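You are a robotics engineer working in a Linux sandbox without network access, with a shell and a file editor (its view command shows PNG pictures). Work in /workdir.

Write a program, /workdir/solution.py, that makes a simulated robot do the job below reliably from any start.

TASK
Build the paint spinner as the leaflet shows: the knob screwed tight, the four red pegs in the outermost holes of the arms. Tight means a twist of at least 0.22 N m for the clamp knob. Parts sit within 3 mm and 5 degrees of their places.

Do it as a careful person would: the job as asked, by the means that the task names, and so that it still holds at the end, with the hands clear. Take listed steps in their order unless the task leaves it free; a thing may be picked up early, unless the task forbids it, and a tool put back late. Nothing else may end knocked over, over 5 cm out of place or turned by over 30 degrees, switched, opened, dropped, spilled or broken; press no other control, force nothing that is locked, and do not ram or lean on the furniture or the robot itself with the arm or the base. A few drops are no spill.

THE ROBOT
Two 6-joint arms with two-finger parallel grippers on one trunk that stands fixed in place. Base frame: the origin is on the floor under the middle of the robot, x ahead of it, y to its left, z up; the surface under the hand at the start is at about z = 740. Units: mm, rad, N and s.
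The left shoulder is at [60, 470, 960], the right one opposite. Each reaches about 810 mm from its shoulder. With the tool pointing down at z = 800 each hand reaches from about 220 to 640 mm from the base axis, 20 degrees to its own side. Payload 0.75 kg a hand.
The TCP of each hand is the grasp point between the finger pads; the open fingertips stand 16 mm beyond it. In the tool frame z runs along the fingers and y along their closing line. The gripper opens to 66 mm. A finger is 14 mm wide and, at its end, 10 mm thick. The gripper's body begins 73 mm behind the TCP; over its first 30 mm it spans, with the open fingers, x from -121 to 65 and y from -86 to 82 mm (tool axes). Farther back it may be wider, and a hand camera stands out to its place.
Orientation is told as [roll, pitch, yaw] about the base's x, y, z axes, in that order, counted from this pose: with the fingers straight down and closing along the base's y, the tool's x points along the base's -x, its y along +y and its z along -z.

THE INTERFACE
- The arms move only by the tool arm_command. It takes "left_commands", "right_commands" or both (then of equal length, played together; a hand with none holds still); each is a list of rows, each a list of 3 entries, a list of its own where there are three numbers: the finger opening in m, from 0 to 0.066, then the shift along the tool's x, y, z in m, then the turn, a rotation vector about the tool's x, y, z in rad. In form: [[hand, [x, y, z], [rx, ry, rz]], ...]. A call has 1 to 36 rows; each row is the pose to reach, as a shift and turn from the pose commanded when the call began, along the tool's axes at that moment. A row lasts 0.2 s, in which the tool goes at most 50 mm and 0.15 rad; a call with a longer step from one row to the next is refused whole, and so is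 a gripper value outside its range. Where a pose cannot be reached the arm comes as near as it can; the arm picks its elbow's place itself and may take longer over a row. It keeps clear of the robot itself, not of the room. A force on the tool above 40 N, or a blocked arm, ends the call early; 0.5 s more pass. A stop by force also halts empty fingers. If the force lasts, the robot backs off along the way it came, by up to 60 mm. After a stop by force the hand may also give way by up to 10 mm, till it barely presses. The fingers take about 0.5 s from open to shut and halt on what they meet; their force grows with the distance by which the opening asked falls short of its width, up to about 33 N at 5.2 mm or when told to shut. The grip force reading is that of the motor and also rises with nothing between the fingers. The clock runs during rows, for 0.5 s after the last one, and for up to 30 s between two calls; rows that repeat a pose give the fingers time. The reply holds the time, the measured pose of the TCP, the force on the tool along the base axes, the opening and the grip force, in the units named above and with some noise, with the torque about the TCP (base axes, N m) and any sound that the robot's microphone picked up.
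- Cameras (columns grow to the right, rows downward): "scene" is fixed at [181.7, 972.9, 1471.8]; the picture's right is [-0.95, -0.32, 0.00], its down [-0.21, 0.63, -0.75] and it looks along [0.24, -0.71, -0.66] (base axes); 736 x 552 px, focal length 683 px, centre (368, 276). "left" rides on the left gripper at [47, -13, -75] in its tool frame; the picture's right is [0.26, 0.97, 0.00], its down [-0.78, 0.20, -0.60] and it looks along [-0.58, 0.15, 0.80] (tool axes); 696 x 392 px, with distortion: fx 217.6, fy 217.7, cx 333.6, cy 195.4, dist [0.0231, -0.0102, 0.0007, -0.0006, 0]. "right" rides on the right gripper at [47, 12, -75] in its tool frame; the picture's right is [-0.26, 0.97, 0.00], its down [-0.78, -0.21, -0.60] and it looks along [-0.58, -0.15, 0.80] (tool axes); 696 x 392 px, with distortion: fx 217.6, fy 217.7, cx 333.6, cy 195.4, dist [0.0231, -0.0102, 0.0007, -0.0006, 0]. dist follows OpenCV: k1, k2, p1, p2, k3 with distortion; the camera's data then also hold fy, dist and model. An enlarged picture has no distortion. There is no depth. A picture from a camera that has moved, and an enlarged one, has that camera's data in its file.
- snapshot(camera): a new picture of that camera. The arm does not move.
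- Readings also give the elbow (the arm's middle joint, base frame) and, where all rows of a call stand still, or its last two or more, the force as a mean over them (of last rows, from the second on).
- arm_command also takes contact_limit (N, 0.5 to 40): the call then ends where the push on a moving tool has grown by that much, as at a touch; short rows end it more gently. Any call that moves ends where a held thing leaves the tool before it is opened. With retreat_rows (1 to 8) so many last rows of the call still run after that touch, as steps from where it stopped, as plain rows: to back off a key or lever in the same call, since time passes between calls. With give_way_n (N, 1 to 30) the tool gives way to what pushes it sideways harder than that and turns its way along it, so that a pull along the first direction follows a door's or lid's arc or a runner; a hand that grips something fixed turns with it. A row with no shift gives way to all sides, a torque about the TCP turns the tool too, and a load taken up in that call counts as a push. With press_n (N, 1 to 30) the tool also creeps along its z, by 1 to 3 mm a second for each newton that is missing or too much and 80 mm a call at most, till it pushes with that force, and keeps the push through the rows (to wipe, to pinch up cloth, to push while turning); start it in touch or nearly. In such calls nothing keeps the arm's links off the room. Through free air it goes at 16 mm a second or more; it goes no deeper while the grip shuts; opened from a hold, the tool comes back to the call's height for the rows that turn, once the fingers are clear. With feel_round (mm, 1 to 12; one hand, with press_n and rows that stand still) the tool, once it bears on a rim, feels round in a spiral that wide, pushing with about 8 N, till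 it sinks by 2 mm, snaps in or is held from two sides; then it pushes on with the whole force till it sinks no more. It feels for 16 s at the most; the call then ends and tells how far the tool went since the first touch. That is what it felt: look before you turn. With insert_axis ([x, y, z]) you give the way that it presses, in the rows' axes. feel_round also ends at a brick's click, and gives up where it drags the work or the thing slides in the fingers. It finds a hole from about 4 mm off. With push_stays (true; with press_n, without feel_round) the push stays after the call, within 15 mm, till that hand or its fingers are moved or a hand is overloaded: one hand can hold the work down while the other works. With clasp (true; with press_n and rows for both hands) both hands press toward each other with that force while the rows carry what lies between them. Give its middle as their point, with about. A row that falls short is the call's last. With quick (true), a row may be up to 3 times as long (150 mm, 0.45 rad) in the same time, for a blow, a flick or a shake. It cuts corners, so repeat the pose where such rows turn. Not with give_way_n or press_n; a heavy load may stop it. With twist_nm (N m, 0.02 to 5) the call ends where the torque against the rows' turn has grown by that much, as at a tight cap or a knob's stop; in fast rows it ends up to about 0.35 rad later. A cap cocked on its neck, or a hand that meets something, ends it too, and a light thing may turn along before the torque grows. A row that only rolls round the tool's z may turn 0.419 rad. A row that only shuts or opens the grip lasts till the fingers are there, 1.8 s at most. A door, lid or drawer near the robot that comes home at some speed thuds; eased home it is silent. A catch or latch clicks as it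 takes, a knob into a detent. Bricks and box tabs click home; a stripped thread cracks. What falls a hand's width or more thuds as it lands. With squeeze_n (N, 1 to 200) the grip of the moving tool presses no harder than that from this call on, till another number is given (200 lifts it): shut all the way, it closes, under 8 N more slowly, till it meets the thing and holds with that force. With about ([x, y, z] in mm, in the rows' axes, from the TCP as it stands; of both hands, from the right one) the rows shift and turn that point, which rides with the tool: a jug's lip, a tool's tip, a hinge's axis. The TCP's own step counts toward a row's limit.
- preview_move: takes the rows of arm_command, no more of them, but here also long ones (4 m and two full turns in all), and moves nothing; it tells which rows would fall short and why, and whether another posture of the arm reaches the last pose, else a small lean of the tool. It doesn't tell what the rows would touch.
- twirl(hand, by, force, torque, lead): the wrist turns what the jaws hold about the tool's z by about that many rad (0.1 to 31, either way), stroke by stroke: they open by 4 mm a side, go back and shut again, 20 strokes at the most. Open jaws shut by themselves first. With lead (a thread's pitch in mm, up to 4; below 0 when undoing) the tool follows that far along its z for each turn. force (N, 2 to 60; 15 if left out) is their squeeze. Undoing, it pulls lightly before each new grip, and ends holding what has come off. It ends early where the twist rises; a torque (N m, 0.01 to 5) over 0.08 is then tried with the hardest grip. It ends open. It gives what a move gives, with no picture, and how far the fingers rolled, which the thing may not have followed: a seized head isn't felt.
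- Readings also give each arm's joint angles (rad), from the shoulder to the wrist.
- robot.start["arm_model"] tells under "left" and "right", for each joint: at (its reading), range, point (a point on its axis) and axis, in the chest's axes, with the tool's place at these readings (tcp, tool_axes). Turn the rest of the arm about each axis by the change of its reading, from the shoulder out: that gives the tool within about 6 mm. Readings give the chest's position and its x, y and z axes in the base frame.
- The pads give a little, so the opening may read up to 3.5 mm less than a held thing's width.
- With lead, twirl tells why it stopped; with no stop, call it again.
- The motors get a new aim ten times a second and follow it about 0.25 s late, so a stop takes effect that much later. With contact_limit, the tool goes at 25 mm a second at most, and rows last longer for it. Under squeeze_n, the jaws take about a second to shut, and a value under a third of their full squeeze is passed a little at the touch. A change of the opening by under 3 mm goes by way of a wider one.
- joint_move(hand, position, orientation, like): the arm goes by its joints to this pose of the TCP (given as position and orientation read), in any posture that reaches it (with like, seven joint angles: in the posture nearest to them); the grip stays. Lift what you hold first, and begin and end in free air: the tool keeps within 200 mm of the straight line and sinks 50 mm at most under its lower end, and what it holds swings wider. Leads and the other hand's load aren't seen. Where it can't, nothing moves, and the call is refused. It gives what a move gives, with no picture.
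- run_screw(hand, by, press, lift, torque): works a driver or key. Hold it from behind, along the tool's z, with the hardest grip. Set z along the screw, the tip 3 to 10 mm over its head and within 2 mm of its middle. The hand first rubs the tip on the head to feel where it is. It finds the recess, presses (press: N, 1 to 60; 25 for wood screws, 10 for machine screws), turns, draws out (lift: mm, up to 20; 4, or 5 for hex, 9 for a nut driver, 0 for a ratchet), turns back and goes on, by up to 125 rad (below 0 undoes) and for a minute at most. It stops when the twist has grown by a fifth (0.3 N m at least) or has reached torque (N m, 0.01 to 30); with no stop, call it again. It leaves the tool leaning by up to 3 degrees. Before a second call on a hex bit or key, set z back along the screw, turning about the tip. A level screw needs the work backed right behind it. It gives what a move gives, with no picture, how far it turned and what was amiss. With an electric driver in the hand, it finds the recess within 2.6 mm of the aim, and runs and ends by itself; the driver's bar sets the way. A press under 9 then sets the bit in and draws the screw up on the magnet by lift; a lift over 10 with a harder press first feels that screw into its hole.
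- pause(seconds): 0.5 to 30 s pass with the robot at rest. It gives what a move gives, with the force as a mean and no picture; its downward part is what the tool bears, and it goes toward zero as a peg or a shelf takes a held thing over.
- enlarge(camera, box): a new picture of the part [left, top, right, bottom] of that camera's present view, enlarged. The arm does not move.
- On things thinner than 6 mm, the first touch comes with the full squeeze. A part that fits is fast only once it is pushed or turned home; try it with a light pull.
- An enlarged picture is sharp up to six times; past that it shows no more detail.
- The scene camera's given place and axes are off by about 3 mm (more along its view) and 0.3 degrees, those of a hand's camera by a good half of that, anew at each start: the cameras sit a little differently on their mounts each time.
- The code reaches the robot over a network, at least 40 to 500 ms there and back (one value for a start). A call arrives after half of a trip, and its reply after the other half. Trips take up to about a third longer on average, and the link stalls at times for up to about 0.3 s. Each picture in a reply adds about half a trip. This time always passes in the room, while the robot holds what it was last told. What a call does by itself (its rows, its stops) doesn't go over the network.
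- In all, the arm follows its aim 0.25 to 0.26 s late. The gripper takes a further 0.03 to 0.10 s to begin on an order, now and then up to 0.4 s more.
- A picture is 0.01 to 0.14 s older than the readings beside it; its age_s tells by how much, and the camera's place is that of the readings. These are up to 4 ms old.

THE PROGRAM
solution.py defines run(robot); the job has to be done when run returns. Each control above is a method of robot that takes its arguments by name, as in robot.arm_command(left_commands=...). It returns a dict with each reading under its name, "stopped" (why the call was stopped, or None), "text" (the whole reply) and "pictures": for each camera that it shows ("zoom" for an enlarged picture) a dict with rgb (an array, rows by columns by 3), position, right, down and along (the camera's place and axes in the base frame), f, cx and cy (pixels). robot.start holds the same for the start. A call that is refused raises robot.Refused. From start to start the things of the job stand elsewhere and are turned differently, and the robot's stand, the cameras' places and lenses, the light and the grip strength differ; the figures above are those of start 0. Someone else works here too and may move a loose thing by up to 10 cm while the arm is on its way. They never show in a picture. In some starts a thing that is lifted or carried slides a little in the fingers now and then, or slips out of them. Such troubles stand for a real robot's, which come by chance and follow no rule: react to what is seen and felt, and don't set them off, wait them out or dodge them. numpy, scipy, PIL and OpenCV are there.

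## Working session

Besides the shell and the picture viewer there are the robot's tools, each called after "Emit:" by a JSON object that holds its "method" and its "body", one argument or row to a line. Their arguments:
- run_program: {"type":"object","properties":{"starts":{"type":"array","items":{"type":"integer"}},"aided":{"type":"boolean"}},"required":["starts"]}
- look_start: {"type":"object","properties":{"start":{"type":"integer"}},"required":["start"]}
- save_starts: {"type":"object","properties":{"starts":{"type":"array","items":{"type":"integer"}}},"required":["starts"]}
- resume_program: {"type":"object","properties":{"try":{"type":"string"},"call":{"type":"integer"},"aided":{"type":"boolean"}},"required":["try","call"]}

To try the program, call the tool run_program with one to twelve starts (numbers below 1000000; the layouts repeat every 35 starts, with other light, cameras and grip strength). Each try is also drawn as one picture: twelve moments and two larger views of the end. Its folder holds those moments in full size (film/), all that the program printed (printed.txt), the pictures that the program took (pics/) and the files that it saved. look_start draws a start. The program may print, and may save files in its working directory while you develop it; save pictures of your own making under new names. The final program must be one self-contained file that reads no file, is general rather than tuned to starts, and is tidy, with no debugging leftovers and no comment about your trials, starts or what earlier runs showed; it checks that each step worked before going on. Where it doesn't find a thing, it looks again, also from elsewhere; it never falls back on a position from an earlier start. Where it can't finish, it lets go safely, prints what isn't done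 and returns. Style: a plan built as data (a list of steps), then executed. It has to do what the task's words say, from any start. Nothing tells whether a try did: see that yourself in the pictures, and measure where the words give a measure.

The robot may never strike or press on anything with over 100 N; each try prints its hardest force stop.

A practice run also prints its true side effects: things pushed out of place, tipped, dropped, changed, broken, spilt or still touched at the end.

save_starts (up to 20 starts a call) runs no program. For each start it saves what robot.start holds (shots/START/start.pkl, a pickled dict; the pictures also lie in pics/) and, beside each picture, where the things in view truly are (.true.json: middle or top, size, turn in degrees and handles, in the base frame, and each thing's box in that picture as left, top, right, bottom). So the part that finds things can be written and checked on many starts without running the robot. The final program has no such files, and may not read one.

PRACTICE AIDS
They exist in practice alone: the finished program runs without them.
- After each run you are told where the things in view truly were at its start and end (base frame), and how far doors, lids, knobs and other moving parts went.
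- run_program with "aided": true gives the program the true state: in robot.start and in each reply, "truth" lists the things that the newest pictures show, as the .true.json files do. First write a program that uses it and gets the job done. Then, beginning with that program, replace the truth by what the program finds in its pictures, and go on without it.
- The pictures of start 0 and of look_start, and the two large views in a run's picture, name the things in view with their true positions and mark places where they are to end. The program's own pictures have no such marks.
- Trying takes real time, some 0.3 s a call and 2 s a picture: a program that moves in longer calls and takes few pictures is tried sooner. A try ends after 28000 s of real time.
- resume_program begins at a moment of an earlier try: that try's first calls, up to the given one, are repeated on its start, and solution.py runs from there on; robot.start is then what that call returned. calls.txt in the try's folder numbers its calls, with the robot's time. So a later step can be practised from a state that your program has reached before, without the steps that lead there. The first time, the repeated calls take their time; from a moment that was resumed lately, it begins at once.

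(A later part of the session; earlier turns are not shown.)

```bash
cd /workdir; cat src/a_geometry.py src/b_arm.py src/c_view.py
```

```text
"""Builds the paint spinner: foot, bowl, bearing, hub, two arms, knob and four pegs.

The hands first calibrate their joints and cameras from pictures of the bench.  Every part is
then found by fitting its edges, measured again in the fingers and checked after it is set.
Lengths are in mm, angles in rad; a pose is a 4 x 4 matrix.
"""
import contextlib
import copy
import dataclasses
import functools
import itertools

import cv2
import numpy as np
from scipy.spatial import ConvexHull
from scipy.spatial.transform import Rotation

BOARD_Z = 746.0
TABLE_Z = 740.0
UP = np.array([0.0, 0.0, 1.0])
FINGERS_DOWN = np.diag([-1.0, 1.0, -1.0])


class Trouble(Exception):
    """A step did not work out."""


# ---------------------------------------------------------------- geometry

def pose(R=np.eye(3), p=(0, 0, 0)):
    T = np.eye(4)
    T[:3, :3], T[:3, 3] = R, p
    return T


def inv(T):
    return pose(T[:3, :3].T, -T[:3, :3].T @ T[:3, 3])


def apply(T, points):
    return np.asarray(points, float) @ T[:3, :3].T + T[:3, 3]


def rot(vector):
    return cv2.Rodrigues(np.array(vector, float))[0]


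def rotvec(R):
    return Rotation.from_matrix(R[:3, :3]).as_rotvec()


def rot_y(a):
    c, s = np.cos(a), np.sin(a)
    return np.array([[c, 0, s], [0, 1, 0], [-s, 0, c]])


def rot_z(a):
    c, s = np.cos(a), np.sin(a)
    return np.array([[c, -s, 0], [s, c, 0], [0, 0, 1]])


def norm(v):
    return float(np.linalg.norm(v))


def unit(v):
    return np.asarray(v, float) / (norm(v) + 1e-12)


def wrap(a, period=2 * np.pi):
    return (a + period / 2) % period - period / 2


def heading(v):
    return float(np.arctan2(v[1], v[0]))


def angle(a, b):
    return float(np.arccos(np.clip(unit(a) @ unit(b), -1, 1)))


def shifted(T, d):
    return pose(T[:3, :3], T[:3, 3] + d)


def nudged(T, x):
    """T after a small shift x[:3] and turn x[3:] in its own axes."""
    return T @ pose(rot(x[3:6]), x[:3])


def upright(x, y, z, yaw=0.0):
    return pose(rot_z(yaw), (x, y, z))


def turned_like(T, grip, like, period):
    """T @ grip, with T first turned about its own z (freely, or by whole periods) to come nearest to like."""
    M = T[:3, :3].T @ like[:3, :3] @ grip[:3, :3].T
    yaw = np.arctan2(M[1, 0] - M[0, 1], M[0, 0] + M[1, 1])
    return T @ pose(rot_z(yaw - wrap(yaw, period) if period else yaw)) @ grip


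def tool_pose(p, yaw=0.0, lean=0.0):
    """Fingers down, then leaning so that they point ahead along the heading yaw."""
    return pose(rot_z(yaw) @ rot_y(-lean) @ FINGERS_DOWN, p)


# ---------------------------------------------------------------- arms

SHOULDER = {"left": np.array([60.0, 470, 960]), "right": np.array([60.0, -470, 960])}
ELBOW = np.array([59.55, 0, 300])
FOREARM = 300.0
HAND = 199.7
JOINT_LOW = np.array([-3.0, -1.75, 0.36, -1.5, 0.2, -2.8])
JOINT_HIGH = np.array([3.0, 1.2, 3.0, 1.5, 2.1, 2.8])
BODY_EDGE = np.array([150.0, 860.0])  # x and z of the upper front edge of the robot's own frame
LAG_GAIN = np.array([0.5, 0.6, 0.45, 0.45, 0.35, 0.35])
WIDE_OPEN = 66.0


def forward(side, q):
    R = rot_z(q[0]) @ rot_y(q[1])
    p = SHOULDER[side] + R @ ELBOW
    R = R @ rot_y(q[2])
    p = p + R[:, 2] * FOREARM
    R = R @ rot_z(q[3]) @ rot_y(q[4]) @ rot_z(q[5])
    return pose(R, p + R[:, 2] * HAND)


def inverse(side, T, least_bend=0.0):
    """Joint angles for a tool pose, elbow up; out of reach, the elbow comes out straight."""
    wrist = T[:3, 3] - HAND * T[:3, 2] - SHOULDER[side]
    upper, kink = norm(ELBOW), np.arctan2(ELBOW[0], ELBOW[2])
    bend = np.arccos(np.clip((wrist @ wrist - upper ** 2 - FOREARM ** 2) / (2 * upper * FOREARM), -1, np.cos(least_bend)))
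    lift = (np.arctan2(np.hypot(wrist[0], wrist[1]), wrist[2])
            - np.arctan2(FOREARM * np.sin(bend), upper + FOREARM * np.cos(bend)))
    M = (rot_z(heading(wrist)) @ rot_y(lift + bend)).T @ T[:3, :3]
    return np.array([heading(wrist), lift - kink, bend + kink, np.arctan2(M[1, 2], M[0, 2]),
                     np.arccos(np.clip(M[2, 2], -1, 1)), np.arctan2(M[2, 1], -M[2, 0])])


def weight_levers(q):
    """How far out the weight hangs from each joint, roughly and from a middle posture, in m."""
    hand = 0.1 * np.sin(q[1] + q[2] + q[4])
    fore = 0.2 * np.sin(q[1] + q[2]) + hand / 2
    return np.array([0, 0.25 * np.sin(q[1] + 0.2) + fore - 0.3, fore - 0.2, 0.1 * np.sin(q[3]), hand, 0])


def usual_lag(q, way):
    """By how much the joints trail their command, from weight and friction, when moving that way."""
    levers = weight_levers(q)
    sag = np.array([0, 7.0, 3.5, 0, 0, 0]) + np.array([0, 45, 68, 0, 136, 0]) * levers
    friction = np.array([1.5, 17.5 + 40 * levers[1], 4.5, 1.5, 3.0, 3.0])
    return (way * friction - sag) / 1000


def read_pose(reply, side):
    R = Rotation.from_euler("xyz", reply[side + "_orientation"]).as_matrix() @ FINGERS_DOWN
    return pose(R, reply[side + "_position"])


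class Arm:
    """One arm, moved in true poses: joint offsets, sag and friction are made up for."""

    def __init__(self, robot, side):
        self.robot, self.side = robot, side
        self.sign = 1 if side == "left" else -1
        self.offsets = np.zeros(6)
        self.flex = np.zeros(6)
        self.given_mount = inv(read_pose(robot.start, side)) @ camera_pose(robot.start["pictures"][side])
        self.mount = self.given_mount
        self.opening = WIDE_OPEN
        self.partner = None
        self.read(robot.start)
        self.take_up()
        self.extra_lag = np.zeros((2, 6))

    def read(self, reply):
        self.q = inverse(self.side, read_pose(reply, self.side))
        self.width = reply[self.side + "_opening"]
        self.force = np.array(reply.get(self.side + "_mean force", reply[self.side + "_contact_force"]))
        self.stopped = reply["stopped"]
        self.reply = reply

    def pose_at(self, q):
        return forward(self.side, q + self.offsets + self.flex * weight_levers(q))

    @property
    def T(self):
        return self.pose_at(self.q)

    def joints(self, T):
        q = inverse(self.side, T, 0.12) - self.offsets
        return q - self.flex * weight_levers(q)

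    def strain(self, T):
        """How awkward a tool pose is, by the stretch of the elbow and the twist of the wrist; inf out of reach."""
        q = self.joints(T)
        if np.any(q < JOINT_LOW) or np.any(q > JOINT_HIGH):
            return np.inf
        if T[0, 3] < 400:
            points = apply(forward(self.side, q), hand_skin(self.sign, WIDE_OPEN)[::5])
            if np.hypot(*np.maximum(points[:, ::2] - BODY_EDGE, 0).T).min() < 27:
                return np.inf
        return (max(0.0, 0.8 - q[2]) / 0.25) ** 2 + (q[3] / 1.5) ** 2 + (q[5] / 3.2) ** 4

    def send(self, rows, **options):
        self.read(self.robot.arm_command(**{self.side + "_commands": rows}, **options))
        self.command = self.command @ pose(rot(rows[-1][2]), 1000 * np.array(rows[-1][1]))
        self.partner.read(self.reply)
        if self.stopped:
            self.take_up()
            self.partner.take_up()
        elif "out of reach" in self.reply["text"]:
            wanted, self.command = self.command, forward(self.side, self.q + usual_lag(self.q, 0))
            if norm(wanted[:3, 3] - self.command[:3, 3]) > 25:
                raise Trouble(f"the {self.side} hand falls short of its aim")

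    def take_up(self):
        """Notes that the robot has made the measured pose the commanded one."""
        self.command = forward(self.side, self.q)

    def resync(self):
        """In free air: commands the present pose outright, so that the command is known exactly."""
        T = forward(self.side, self.q + usual_lag(self.q, 0))
        with contextlib.suppress(self.robot.Refused):
            self.read(self.robot.joint_move(
                hand=self.side, position=list(T[:3, 3]), like=list(self.reply[self.side + "_joint angles"]),
                orientation=list(Rotation.from_matrix(T[:3, :3] @ FINGERS_DOWN).as_euler("xyz"))))
            self.command = forward(self.side, self.q) if self.stopped else T
            self.extra_lag[:] = 0

    def aim(self, joint_rows):
        """Commands these joint angles, a row each."""
        for part in np.array_split(joint_rows, -(-len(joint_rows) // 36)):
            moves = [inv(self.command) @ forward(self.side, q) for q in part]
            self.send([[self.opening / 1000, list(D[:3, 3] / 1000), list(rotvec(D))] for D in moves])
            if self.stopped:
                raise Trouble(f"the {self.side} hand was stopped: {self.stopped}")

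    def nudge(self, shift):
        """Shifts the command as it stands, and with it the push on whatever the hand holds."""
        self.aim([inverse(self.side, shifted(self.command, s * shift)) for s in (0.5, 1, 1)])

    def relax(self):
        """Aims at the middle of the joints' play, so that the tool neither presses nor creeps off."""
        self.aim([self.q + usual_lag(self.q, 0) + self.extra_lag.mean(0)] * 2)

    def follow(self, path, free=True):
        """Runs along true poses, a row each.  In free air it learns how the joints trail."""
        start = q = self.q
        aims, way = [inverse(self.side, self.command)], np.zeros(6)
        lag = aims[0] - q
        for T in path:
            step = self.joints(T) - q
            q = q + step
            way = np.clip(way + step / 0.002, -1, 1)
            wanted = usual_lag(q, np.sign(step)) + np.where(step > 0, *self.extra_lag)
            lag = lag + (wanted - lag) * np.minimum(abs(step) / 0.002, 1)
            D = inv(forward(self.side, aims[-1])) @ forward(self.side, q + lag)
            aims += list(np.linspace(aims[-1], q + lag, 2 + int(max(norm(D[:3, 3]) / 45, norm(rotvec(D)) / 0.13)))[1:])
        self.aim(aims[1:] + aims[-1:])
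        if abs(self.q - start).max() > 0.3:
            self.extra_lag *= 0.5
        elif free:
            learnt = LAG_GAIN * np.clip(q - self.q, -0.012, 0.012)
            self.extra_lag += [learnt * np.clip(way, 0.25, 1), learnt * np.clip(-way, 0.25, 1)]

    def line(self, start, goal, speed):
        """Poses on the straight way from start to goal, eased at both ends; speed is in mm a row."""
        q0, q1 = inverse(self.side, start), inverse(self.side, goal)
        turn = max(norm(rotvec(inv(start) @ goal)), abs(q1[5] - q0[5]))
        rows = max(norm(goal[:3, 3] - start[:3, 3]) / speed, turn / min(0.12, speed * 0.006))
        count = int(np.ceil(rows)) + (2 if rows > 2 else 0) or 1
        pace = np.minimum(np.minimum(np.arange(1, count + 1), np.arange(count, 0, -1)), 3.0)
        path = []
        for s in np.cumsum(pace) / pace.sum():
            R = start[:3, :3] @ rot(rotvec(inv(start) @ goal) * s)
            if turn > 1.5:
                R = forward(self.side, q0 + s * (q1 - q0))[:3, :3]
            path.append(pose(R, start[:3, 3] + s * (goal[:3, 3] - start[:3, 3])))
        return path

    def move(self, goal, speed=30.0, free=True):
        self.follow(self.line(self.T, goal, speed), free)

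    def settle(self, goal, within=0.7, tries=5, speed=8.0):
        """Moves to goal and corrects till the readings agree with it."""
        for _ in range(tries):
            self.move(goal, speed)
            if norm(self.T[:3, 3] - goal[:3, 3]) < within:
                break

    def fingers(self, opening, **options):
        self.opening = float(np.clip(opening, 0, WIDE_OPEN))
        self.send([[self.opening / 1000, [0, 0, 0], [0, 0, 0]]] * 2, **options)
        return self.width


# ---------------------------------------------------------------- pictures

# Cross-sections of a finger in tool axes: z, its two x, and its two faces (y from the pad outward).
FINGER = np.array([(16, -0.9, 8.9, -0.3, 1.6), (-38, -19.5, 20.2, 4.6, 23.1), (-44, -22, 26, 4.6, 25),
                   (-54, -25, 28, 5.3, 26), (-58, -22, 22, 5.5, 26), (-73, -19, 19, 6, 28)])
PAD = np.array([3.5, 0, 12.5])


def camera_pose(picture):
    u, _, v = np.linalg.svd(np.array([picture["right"], picture["down"], picture["along"]]).T)
    return pose(u @ v, picture["position"])


def sample(image, pixels):
    return cv2.remap(image, pixels.astype(np.float32), None, cv2.INTER_LINEAR, borderMode=cv2.BORDER_REPLICATE)


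def grain(image, faint=5.0):
    """At each pixel the direction across the edge there, doubled, as a complex number; near 0 without an edge."""
    gx, gy = (cv2.Sobel(image, cv2.CV_32F, k, 1 - k, scale=1 / 8) for k in (1, 0))
    xx, xy, yy = (cv2.transform(a * b, np.ones((1, 3))) for a, b in ((gx, gx), (gx, gy), (gy, gy)))
    return np.dstack([xx - yy, 2 * xy]) / (xx + yy + faint ** 2)[..., None]


def likeness(rgb, brightness, colour):
    """How like a colour each pixel is, from 0 to 1.  A colour is log red/green, log green/blue
    and the log brightness over that of the whole picture."""
    r, g, b = np.moveaxis(np.log(rgb.astype(np.float32) + 8), -1, 0)
    chroma = ((r - g - colour[0]) ** 2 + (g - b - colour[1]) ** 2) / (0.08 + 0.2 * norm(colour[:2])) ** 2
    return np.exp(-0.5 * (chroma + (((r + g + b) / 3 - np.log(brightness + 8) - colour[2]) / 0.35) ** 2))


class View:
    """A picture from a hand's camera, placed by that arm's calibration."""

    def __init__(self, picture, arm):
        self.arm = arm
        self.rgb = picture["rgb"]
        self.size = np.array(self.rgb.shape[1::-1])
        self.focal = np.float32([picture["f"], picture.get("fy", picture["f"])])
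        self.centre = np.float32([picture["cx"], picture["cy"]]) - 0.5
        self.dist = np.float32(picture.get("dist", np.zeros(5)))
        self.q = inverse(arm.side, camera_pose(picture) @ inv(arm.given_mount))
        self.width = arm.width
        self.screens = []
        self.place()
        self.brightness = np.median(self.rgb[self.room > 3][::7].mean(1))

    def place(self):
        self.tool = self.arm.pose_at(self.q)
        self.T = self.tool @ self.arm.mount
        self.eye = self.T[:3, 3]
        free = np.pad(np.ones(self.size[::-1] - 4, np.uint8), 2)
        for sign, k in itertools.product((-1, 1), range(len(FINGER) - 1)):
            corners = [(x, sign * (self.width / 2 + y), cut[0]) for cut in FINGER[k:k + 2] for x in cut[1:3] for y in cut[3:]]
            outline = cv2.convexHull(self.project(apply(self.tool, corners)).round().astype(np.int32))
            cv2.fillConvexPoly(free, outline, 0)
        self.room = cv2.distanceTransform(free, cv2.DIST_L2, 3)

    def unmasked(self):
        """The same view with nothing in the way of what lies in the picture."""
        view = copy.copy(self)
        view.room, view.screens = np.full_like(self.room, 99), []
        return view

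    def project(self, points):
        T = self.T.astype(points.dtype)
        x, y, z = np.tensordot(T[:3, :3], points - T[:3, 3], (0, -1))
        x, y = x / np.maximum(z, 1e-2), y / np.maximum(z, 1e-2)
        if self.dist.any():
            k1, k2, p1, p2 = self.dist[:4]
            x, y = np.clip(x, -4, 4), np.clip(y, -4, 4)
            r2 = np.minimum(x * x + y * y, 4)
            radial = 1 + r2 * (k1 + k2 * r2) + 2 * (p2 * x + p1 * y)
            x, y = x * radial + p2 * r2, y * radial + p1 * r2
        return np.clip(np.stack([x * self.focal[0] + self.centre[0], y * self.focal[1] + self.centre[1]], -1), -3e4, 3e4)

    def shows(self, points, margin=2.0):
        """Whether each point lies in the picture, at least margin pixels from its border and the fingers."""
        x, y = np.moveaxis(self.project(points).round().astype(np.int32), -1, 0)
        room = self.room[np.clip(y, 0, self.size[1] - 1), np.clip(x, 0, self.size[0] - 1)]
        return (room > margin) & (points @ self.T[:3, 2] > 15 + self.eye @ self.T[:3, 2])

    def redness(self, T):
        """The share of red in the picture along the axis of a peg, if one stood at T."""
        axis = apply(T, np.outer(np.linspace(16, 36, 12), UP))
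        r, g, b = np.log(sample(self.rgb, self.project(axis)[None])[0] + 8.0).T
        return np.mean(r - g > np.maximum(0.55, 2.5 * abs(g - b)))

    def distance(self, points):
        return np.sqrt((points - self.eye.astype(points.dtype)) ** 2 @ np.ones(3, points.dtype))

    def scale(self, point):
        """Pixels to the mm at this point."""
        return self.focal[0] / max((point - self.eye) @ self.T[:3, 2], 30)
```

```bash
cd /workdir; cat src/e_shapes.py src/f_parts.py src/g_fit.py src/i_search.py
```

```text
# ---------------------------------------------------------------- shapes

def slab_span(start, step, low, high):
    """The stretch of t in which start + t * step lies between low and high."""
    step = np.where(abs(step) < 1e-9, 1e-9, step)
    a, b = (low - start) / step, (high - start) / step
    return np.minimum(a, b), np.maximum(a, b)


def circle_span(start, step, radius):
    """The stretch of t in which start + t * step lies in a circle round the origin."""
    a, b = (step * step).sum(1) + 1e-12, (start * step).sum(1)
    root = np.sqrt(np.maximum(b * b - a * ((start * start).sum(1) - radius ** 2), 0))
    return (-b - root) / a, (-b + root) / a


def circle(x, y, z, radius, spacing):
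    """Points on a level circle, and its direction at each."""
    a = np.linspace(0, 2 * np.pi, max(10, int(2 * np.pi * radius / spacing)), endpoint=False)
    return np.c_[x + radius * np.cos(a), y + radius * np.sin(a), z + 0 * a], np.c_[-np.sin(a), np.cos(a), 0 * a]


def segment(a, b, spacing):
    """Points on a line, and its direction at each."""
    a, b = np.array(a, float), np.array(b, float)
    count = max(1, int(norm(b - a) / spacing))
    return a + (np.arange(count)[:, None] + 0.5) / count * (b - a), np.tile(unit(b - a), (count, 1))


def steps(low, high, spacing):
    return np.linspace(low, high, int(np.ceil((high - low) / spacing)) + 1)


class Shape:
    """A solid of boxes (low, high) and rounds (z0, z1, radius, bore) about its z, with the edges
    that pictures show of it: rings (x, y, z, radius), flanks of cones (z0, z1, r0, r1) and lines."""

    def __init__(self, boxes=(), rounds=(), rings=(), flanks=(), lines=(), spacing=5.0):
        self.boxes = [np.sort(np.array(box, float), axis=0) for box in boxes]
        self.rounds, self.rings, self.flanks, self.lines = rounds, rings, flanks, lines
        skin = [np.array(line, float) for line in lines]
        for low, high in self.boxes:
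            grid = np.array(list(itertools.product(*(steps(a, b, spacing) for a, b in zip(low, high)))))
            skin.append(grid[(np.isclose(grid, low) | np.isclose(grid, high)).any(1)])
        for z0, z1, radius, _ in rounds:
            skin += [circle(0, 0, z, radius, spacing)[0] for z in steps(z0, z1, spacing)]
        self.skin = np.vstack(skin)
        self.size = np.linalg.norm(self.skin, axis=1).max()
        self.radius = np.linalg.norm(self.skin[:, :2], axis=1).max()

    def distance(self, points):
        """How far each point is from the solid; below zero inside it."""
        radial = np.hypot(points[:, 0], points[:, 1])
        beyond = [np.maximum(low - points, points - high) for low, high in self.boxes]
        beyond += [np.c_[np.maximum(radial - radius, bore - radial if bore else -np.inf),
                         np.maximum(z0 - points[:, 2], points[:, 2] - z1)] for z0, z1, radius, bore in self.rounds]
        return np.min([np.linalg.norm(np.maximum(d, 0), axis=1) + np.minimum(d.max(1), 0) for d in beyond], axis=0)

    def hides(self, points, eye, margin):
        """Whether the solid, grown by margin, stands between each point and the eye."""
        step, hidden = eye - points, np.zeros(len(points), bool)
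        for low, high in self.boxes:
            enter, leave = slab_span(points, step, low - margin, high + margin)
            hidden |= np.minimum(leave.min(1), 1) > np.maximum(enter.max(1), 0)
        for z0, z1, radius, bore in self.rounds:
            a, b = slab_span(points[:, 2], step[:, 2], z0 - margin, z1 + margin)
            c, d = circle_span(points[:, :2], step[:, :2], radius + margin)
            enter, leave = np.maximum(np.maximum(a, c), 0), np.minimum(np.minimum(b, d), 1)
            c, d = circle_span(points[:, :2], step[:, :2], max(bore - margin, 0) if bore else 0)
            hidden |= (leave > enter) & ((enter < c) | (leave > d))
        return hidden

    def edges(self, eye, spacing):
        """Points on the edges that face the eye, and the edge's direction at each."""
        parts = [circle(*ring, spacing) for ring in self.rings] + [segment(a, b, spacing) for a, b in self.lines]
        for z0, z1, r0, r1 in self.flanks:
            graze = (r0 + (r1 - r0) * (eye[2] - z0) / (z1 - z0)) / max(norm(eye[:2]), 1e-6)
            for sign in (-1, 1) if abs(graze) < 0.95 else ():
                out = rot_z(heading(eye) + sign * np.arccos(graze))[:, 0]
                parts.append(segment(r0 * out + z0 * UP, r1 * out + z1 * UP, spacing))
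        points, directions = (np.vstack(part) for part in zip(*parts))
        seen = ~self.hides(points, eye, -0.3)
        return points[seen], directions[seen]


@functools.lru_cache(maxsize=None)
def hand_skin(sign, opening):
    """Points on the hand, in its tool axes: rail, camera, rear bracket, the fingers in slices, motor and wrist."""
    boxes = [((-35, -86, -103), (33, 86, -73)), ((22, -28 * sign, -97), (66, 4 * sign, -71)), ((-121, -32, -140), (-40, 32, -96))]
    for way, z in itertools.product((-1, 1), steps(-73, 16, 5)):
        x0, x1, inner, outer = (np.interp(-z, -FINGER[:, 0], FINGER[:, k]) for k in (1, 2, 3, 4))
        boxes.append(((x0, way * (opening / 2 + inner), z), (x1, way * (opening / 2 + outer + 0.5), z)))
    farther = [((-42, -32, -140), (25, 32, -73)), ((-40, -40, -235), (40, 40, -140))]
    return np.vstack([Shape(boxes, spacing=10.0).skin, Shape(farther, spacing=16.0).skin])


def plan_gap(points, cloud):
    """How far each point lies outside the outline of a cloud of points, seen from above."""
    sides = ConvexHull(cloud[:, :2]).equations
    return (points[..., :2] @ sides[:, :2].T + sides[:, 2]).max(-1)


# ---------------------------------------------------------------- the parts

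def square(x0, y0, x1, y1, z):
    corners = [(x0, y0, z), (x1, y0, z), (x1, y1, z), (x0, y1, z)]
    return list(zip(corners, corners[1:] + corners[:1]))


def bar_shape(length, width, height, holes, notch_up=False):
    x, y = length / 2, width / 2
    rings = [(at, 0, height / 2 if notch_up and at == 0 else height, 4.27) for at in holes]
    if notch_up:
        boxes = [((-x, -y, 0), (x, y, height / 2))] + [((s * 10.5, -y, 0), (s * x, y, height)) for s in (-1, 1)]
        top = square(-x, -y, -10.5, y, height) + square(10.5, -y, x, y, height)
    else:
        boxes, top = [((-x, -y, 0), (x, y, height))], square(-x, -y, x, y, height)
    return Shape(boxes, rings=rings, lines=top + square(-x, -y, x, y, 0))


LUGS = [(a * 14.1, b * 14.1) for a in (-1, 1) for b in (-1, 1)]
ARM_HOLES = (-92, -58, 0, 58, 92)
SHAPES = {
    "board": Shape([((-180, -450, -6), (180, 450, 0))], lines=square(-180, -450, 180, 450, 0), spacing=100),
    "leaflet": Shape([((0, -210, -30), (328, 210, 0))], lines=square(0, -210, 328, 210, 0), spacing=100),
    "holder": bar_shape(200, 36, 14, (-75, -25, 25, 75)),
    "foot": Shape(rounds=[(0, 19, 64.7, 0), (19, 34.6, 19.9, 0), (34, 36, 18, 0), (36, 59.7, 5.8, 0), (59, 62, 4.3, 0)],
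                  rings=[(0, 0, z, r) for z, r in ((0.5, 64.7), (19, 64.7), (34.6, 19.9), (36, 18), (59.7, 5.8), (62, 4.3))],
                  flanks=[(36, 59.7, 5.85, 5.85)], spacing=10),
    "spindle": Shape(rounds=[(36, 59.7, 5.8, 0), (59, 62, 4.3, 0)], flanks=[(36, 59.7, 5.85, 5.85)],
                     rings=[(0, 0, 59.7, 5.8), (0, 0, 62, 4.3)]),
    "bowl": Shape(rounds=[(0, 3, 125, 20.4), (0, 84, 125, 122), (0, 12, 24.3, 20.4)], spacing=14,
                  rings=[(0, 0, 84, 125), (0, 0, 84, 122), (0, 0, 12, 20.4), (0, 0, 12, 24.3)]),
    "collar": Shape(rounds=[(0, 12, 24.3, 20.4)], rings=[(0, 0, 12, 20.4), (0, 0, 12, 24.3)]),
    "bearing": Shape(rounds=[(0, 9.6, 16, 6.15)],
                     rings=[(0, 0, z, r) for z, r in ((10, 6.05), (9.6, 8.98), (9.6, 13.03), (10, 15.7), (0.4, 15.75))]),
    "hub": Shape([((x - 3.3, y - 3.3, 30), (x + 3.3, y + 3.3, 37)) for x, y in LUGS], [(0, 30, 24, 0), (30, 52, 4, 0)],
                 rings=[(0, 0, 0, 23.8), (0, 0, 30, 23.65), (0, 0, 53, 3.05)], flanks=[(0, 30, 23.85, 23.85), (30, 52, 4, 4)],
                 lines=[line for x, y in LUGS for half, z in ((3.3, 37), (2.6, 39))
                        for line in square(x - half, y - half, x + half, y + half, z)]),
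    "blue arm": bar_shape(210, 19.9, 12, ARM_HOLES, notch_up=True),
    "orange arm": bar_shape(210, 20.08, 12, ARM_HOLES),
    "knob": Shape(rounds=[(1, 15.7, 16.8, 0), (0, 18, 14.9, 0)], flanks=[(1.2, 15.7, 16.9, 16.9)],
                  rings=[(0, 0, 1.2, 16.8), (0, 0, 15.7, 16.8), (0, 0, 18, 14.9)]),
    "peg": Shape(rounds=[(0, 11, 3.75, 0), (11, 32.7, 8, 0), (32, 36, 6, 0), (36, 40, 3.5, 0)],
                 rings=[(0, 0, 11, 8), (0, 0, 32.7, 8), (0, 0, 40, 3.45)],
                 flanks=[(1, 11, 3.75, 3.75), (11, 32.7, 8, 8), (32.7, 39.3, 8, 4.3)]),
}


@dataclasses.dataclass
class Kind:
    """How a thing is recognised: its colour, the height of its telling slice and the turn after
    which it looks the same (0 if it is round)."""
    colour: tuple
    level: float
    period: float = 0.0


KINDS = {
    "board": Kind((0.12, 0.17, -0.04), -0.2, np.pi),
    "holder": Kind((0.16, 0.3, 0.18), 13.5, np.pi),
    "foot": Kind((-0.02, -0.03, -0.55), 18.5),
    "bowl": Kind((0, 0.03, 0.3), 83.5),
    "bearing": Kind((0.6, 0.17, -0.3), 9.5),
    "hub": Kind((0, 0.01, 0.3), 29.5, np.pi / 2),
    "blue arm": Kind((-0.43, -0.5, -0.3), 11.5, np.pi),
    "orange arm": Kind((0.63, 0.8, -0.3), 11.5, np.pi),
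    "knob": Kind((0, 0, -0.88), 15),
    "peg": Kind((1.17, 0.04, -0.72), 25),
}


ROLLERS = ("bearing", "hub", "knob", "peg")


def on_its_side(name):
    """The pose of a round part that has fallen over, from the spot on the floor under its middle."""
    shape = SHAPES[name]
    return pose(rot_y(np.pi / 2), (-shape.skin[:, 2].mean(), 0, shape.radius))


@dataclasses.dataclass
class Hold:
    """How a part is gripped: its width between the fingers, the height of the pads over its
    bottom, their places across it and, for a bar, along it, and how much wider the fingers open."""
    width: float
    height: float
    across: float = 0.0
    along: tuple = (0.0,)
    play: float = 18.0


BAR_HOLD = Hold(20, 5.5, along=(-80, -55, -30, 30, 55, 80))
HOLDS = {"foot": Hold(40, 28), "bowl": Hold(3, 57.5, across=122), "bearing": Hold(32, 5.5), "hub": Hold(48, 19),
         "blue arm": BAR_HOLD, "orange arm": BAR_HOLD, "knob": Hold(34, 8), "peg": Hold(16, 22.5, play=10)}


@dataclasses.dataclass(eq=False)
class Thing:
    """Something on the bench; loose if it may be moved about, lost if it has to be looked for."""
    name: str
    T: np.ndarray
    loose: bool = False
    lost: bool = False

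    @property
    def shape(self):
        return SHAPES[self.name]

    @property
    def at(self):
        return self.T[:3, 3]

    @property
    def skin(self):
        return apply(self.T, self.shape.skin)

    @property
    def lying(self):
        return self.T[2, 2] < 0.6

    @property
    def on_bench(self):
        """Whether it stands on the board or the table."""
        return self.T[2, 2] > 0.93 and self.at[2] < BOARD_Z + 10

    def gap(self, points):
        """The least distance from the points to the thing, as far as they are near it."""
        local = (points - self.at) @ self.T[:3, :3]
        near = local[(local * local).sum(1) < (self.shape.size + 30) ** 2]
        return self.shape.distance(near).min() if len(near) else 30.0


# ---------------------------------------------------------------- fitting a shape to pictures

def outline(view, shape, T, others, spacing=4.0):
    """The edge points of a shape that a view can show (its own axes), their pixels and their normals there."""
    scale = view.scale(T[:3, 3])
    points, along = shape.edges(apply(inv(T), view.eye), max(0.6, spacing / scale))
    places = apply(T, points)
    seen = view.shows(places, max(2.0, 0.7 * scale))
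    for other, at in [*others, *view.screens]:
        seen &= ~other.hides(apply(inv(at), places), apply(inv(at), view.eye), 0.5)
    pixels = view.project(places[seen])
    step = view.project(places[seen] + 0.1 * along[seen] @ T[:3, :3].T) - pixels
    return points[seen], pixels, step[:, ::-1] * (1, -1) / (np.linalg.norm(step, axis=1, keepdims=True) + 1e-9)


def shrunk(view, factor):
    """The picture, smoothed and made smaller by a whole factor."""
    image = view.rgb[:view.size[1] // factor * factor, :view.size[0] // factor * factor].astype(np.float32)
    return cv2.GaussianBlur(cv2.resize(image, None, fx=1 / factor, fy=1 / factor, interpolation=cv2.INTER_AREA), (0, 0), 0.7)


def sweep(views, shape, T, reach, turn, pivot, others):
    """The turn about the pivot's z, up to turn, and the level shift, up to reach, that fit the pictures best."""
    scales = [view.scale(T[:3, 3]) for view in views]
    pitch = max(1.0, 1.3 / max(scales), reach / 22)
    shifts = np.array(list(itertools.product(steps(-reach, reach, pitch), repeat=2)))
    factors = [max(1, int(scale * pitch / 1.5)) for scale in scales]
    grains = [cv2.GaussianBlur(grain(shrunk(v, k)), (0, 0), 1.0) for v, k in zip(views, factors)]
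    best = (-np.inf, T, np.zeros(3))
    lever = np.linalg.norm(apply(inv(pivot), shape.skin)[:, :2], axis=1).max()
    for yaw in steps(-turn, turn, 1.5 * pitch / lever):
        turned, score, count = T @ pivot @ pose(rot_z(yaw)) @ inv(pivot), np.zeros(len(shifts)), 0
        for view, factor, field in zip(views, factors, grains):
            points, pixels, normals = outline(view, shape, turned, others, 3.0 * factor)
            if len(points):
                moves = np.array([view.project(apply(turned, points) + d) - pixels for d in np.eye(3)[:2]])
                found = sample(field, (pixels + np.tensordot(shifts, moves, 1) + 0.5) / factor - 0.5)
                score += found[..., 0] @ (normals[:, 0] ** 2 - normals[:, 1] ** 2) + found[..., 1] @ (2 * normals.prod(1))
                count += len(points)
        score = score / (count + 10) - 0.02 * (shifts ** 2).sum(1) / reach ** 2
        if score.max() > best[0]:
            best = (score.max(), turned, np.r_[shifts[score.argmax()], 0])
    return best[1:]


def edge_offsets(image, pixels, normals, window):
    """How far along each normal the likeliest edge lies, and whether there is one."""
    along = np.arange(-window - 1, window + 1.01, 0.5)
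    lines = pixels[:, None] + along[None, :, None] * normals[:, None]
    profile = sum(sample(image, lines + k * normals[:, None, ::-1] * (1, -1)) for k in (-1, 0, 1)) / 3
    slope = np.linalg.norm(profile[:, 2:] - profile[:, :-2], axis=2)
    before, here, after = slope[:, :-2], slope[:, 1:-1], slope[:, 2:]
    merit = (here >= before) * (here > after) * (here > 3.5) * np.minimum(here, 25) ** 0.7
    merit = merit * np.exp(-0.5 * (along[2:-2] / (0.6 * window)) ** 2)
    pick = np.arange(len(pixels)), merit.argmax(1)
    bend = np.minimum(before[pick] - 2 * here[pick] + after[pick], -1e-6)
    return along[2:-2][pick[1]] + 0.25 * (before[pick] - after[pick]) / bend, merit.max(1) > 0


def fit(views, shape, guess, spread, others=(), reach=4.0, turn=0.0, pivot=np.eye(4)):
    """Fits a shape's edges to the views; gives its pose and the share of the edges that were found.

    spread tells how far the guess may be off, along and about the axes of pivot, a pose on the shape.
    All views but the last may be shifted a little as a whole, as a camera's place is not known exactly.
    """
    start, shift = sweep(views, shape, guess, reach, turn, pivot, others)
    T = shifted(start, shift)
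    scales = [view.scale(T[:3, 3]) for view in views]
    play = [0.3 * scale + 0.002 * view.focal[0] for view, scale in zip(views[:-1], scales)] + [0.01]
    stiffness = 1 / np.r_[spread, np.repeat(play, 2)] ** 2
    slips, support = np.zeros((len(views), 2)), 0.0
    for window in (2.5, 1.8, 1.2, 0.8, 0.6, 0.6):
        off = inv(start @ pivot) @ T @ pivot
        H, g = np.diag(stiffness), -stiffness * np.r_[off[:3, 3], rotvec(off), slips.ravel()]
        near = []
        for k, (view, scale) in enumerate(zip(views, scales)):
            factor = max(1, int(window * scale / 4))
            points, pixels, normals = outline(view, shape, T, others)
            if len(points) < 6:
                continue
            width = max(window * scale / factor, 1.2 + window / 2)
            miss, found = edge_offsets(shrunk(view, factor), (pixels + slips[k] + 0.5) / factor - 0.5, normals, width)
            miss = miss * factor
            J = np.zeros((len(points), len(g)))
            for j, x in enumerate(0.01 * np.eye(6)):
                J[:, j] = ((view.project(apply(nudged(T @ pivot, x) @ inv(pivot), points)) - pixels) * normals).sum(1) / 0.01
            J[:, 6 + 2 * k:8 + 2 * k] = normals
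            weight = found / (1 + (miss / (0.4 * width * factor)) ** 2) / max(0.4, 0.15 * scale) ** 2 * min(1, 40 / len(points))
            H, g = H + J.T @ (weight[:, None] * J), g + J.T @ (weight * miss)
            near.append(found & (abs(miss) < max(0.8, 0.35 * scale)))
        if sum(map(len, near)) < 15:
            return guess, 0.0
        x = np.linalg.solve(H, g)
        T, slips, support = nudged(T @ pivot, x) @ inv(pivot), slips + x[6:].reshape(-1, 2), np.concatenate(near).mean()
    return T, support


# ---------------------------------------------------------------- finding things

CELL = 1.5
BENCH = (215, -520, 760, 800)


def top_view(views, area, z, colour):
    """The views merged on a level grid: its points, their likeness to a colour, and the grain."""
    xs, ys = np.arange(area[0], area[2], CELL), np.arange(area[1], area[3], CELL)
    grid = np.dstack(np.broadcast_arrays(xs[:, None], ys, z)).astype(np.float32)
    total = np.zeros(grid.shape[:2] + (4,), np.float32)
    for view in views:
        window = np.s_[:, slice(*np.searchsorted(ys, view.eye[1] + np.array([-450, 450])))]
        if grid[window].shape[1] > 3:
            distance = view.distance(grid[window])
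            weight = view.shows(grid[window], 3) * (distance < 550) * (300 / distance) ** 3
            flat = sample(view.rgb, view.project(grid[window])).astype(np.float32)
            layers = np.dstack([likeness(flat, view.brightness, colour), grain(flat), np.ones_like(weight)])
            total[window] += weight[..., None] * layers
    merged = total[..., :3] / (total[..., 3:] + 0.05)
    return grid, merged[..., 0], cv2.GaussianBlur(merged[..., 1:], (0, 0), 0.8)


def candidates(views, name, area, count, floor=BOARD_Z, lying=False):
    """The likeliest poses of a thing that stands or lies on a floor, by its colour and its outline from above."""
    shape, kind = SHAPES[name], KINDS[name]
    rest, level = (on_its_side(name), shape.radius) if lying else (np.eye(4), kind.level)
    yaws = np.arange(0, kind.period, 0.085) if kind.period > 2 and name != "board" else [0.0]
    yaws = np.arange(24) * np.pi / 12 if lying else yaws
    grid, alike, field = top_view(views, area, floor + level, kind.colour)
    half = int(np.hypot(*apply(rest, shape.skin)[:, :2].T).max() / CELL) + 6
    span = CELL * np.arange(-half, half + 1)
    cut = np.stack(np.broadcast_arrays(span[:, None], span, level), -1).reshape(-1, 3)
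    scores = []
    for yaw in yaws:
        distance = shape.distance(apply(inv(pose(rot_z(yaw)) @ rest), cut)).reshape(len(span), -1)
        body, around = 1.0 * (distance < 0), 1.0 * (abs(distance - 5) < 3)
        edge = grain(cv2.GaussianBlur(100 * body.astype(np.float32), (0, 0), 0.6)[..., None].repeat(3, 2), 30)
        kernels = [body / body.sum() - around / around.sum(), *np.moveaxis(edge / np.linalg.norm(edge, axis=2).sum(), 2, 0)]
        scores.append(sum(cv2.filter2D(np.ascontiguousarray(layer), -1, np.float32(kernel), borderType=cv2.BORDER_CONSTANT)
                          for layer, kernel in zip((alike, field[..., 0], field[..., 1]), kernels)))
    best, found = np.max(scores, axis=0), []
    for _ in range(count):
        cell = np.unravel_index(best.argmax(), best.shape)
        found.append((best[cell], upright(*grid[cell][:2], floor, yaws[np.argmax([s[cell] for s in scores])]) @ rest))
        best[np.linalg.norm(grid - grid[cell], axis=2) < np.clip(2 * shape.radius, 24, 50)] = -1
    return found


def slanting_bars(views, name, area):
    """Poses of a bar that lies at any slant, from the space that has its colour in all views that show it."""
    axes = steps(area[0], area[2], 5), steps(area[1], area[3], 5), steps(TABLE_Z, 885, 5)
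    grid = np.stack(np.meshgrid(*axes), -1).reshape(-1, len(axes[2]), 3).astype(np.float32)
    votes = 0
    for view in views:
        alike = sample(likeness(view.rgb, view.brightness, KINDS[name].colour), view.project(grid)) > 0.2
        votes = votes + view.shows(grid) * np.where(alike, 1, -9)
    points = grid[votes >= 2].astype(float)
    if len(points) < 60:
        return []
    pairs = np.random.default_rng(0).choice(points, (300, 2))
    body = max((points[np.linalg.norm(np.cross(points - a, unit(b - a)), axis=1) < 14] for a, b in pairs if norm(b - a) > 30),
               key=len, default=points)
    middle = body.mean(0)
    along = np.linalg.svd(body - middle, full_matrices=False)[2][0]
    R = rot_z(heading(along)) @ rot_y(-np.arcsin(along[2]))
    low, high = np.percentile((body - middle) @ along, (1, 99))
    return [pose(R, middle + x * along - z * R[:, 2]) @ pose(rot((roll, 0, 0)))
            for x in ((low + high) / 2, low + 103, high - 103) for z in (6, 1) for roll in (0, -0.35, 0.35)]


def tipped(T, by=0.42):
    """A pose, and the same tipped over a little to each side."""
    return [T] + [shifted(T, 10 * by * UP) @ pose(rot(by * rot_z(k * np.pi / 4)[:, 0])) for k in range(8)]
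```

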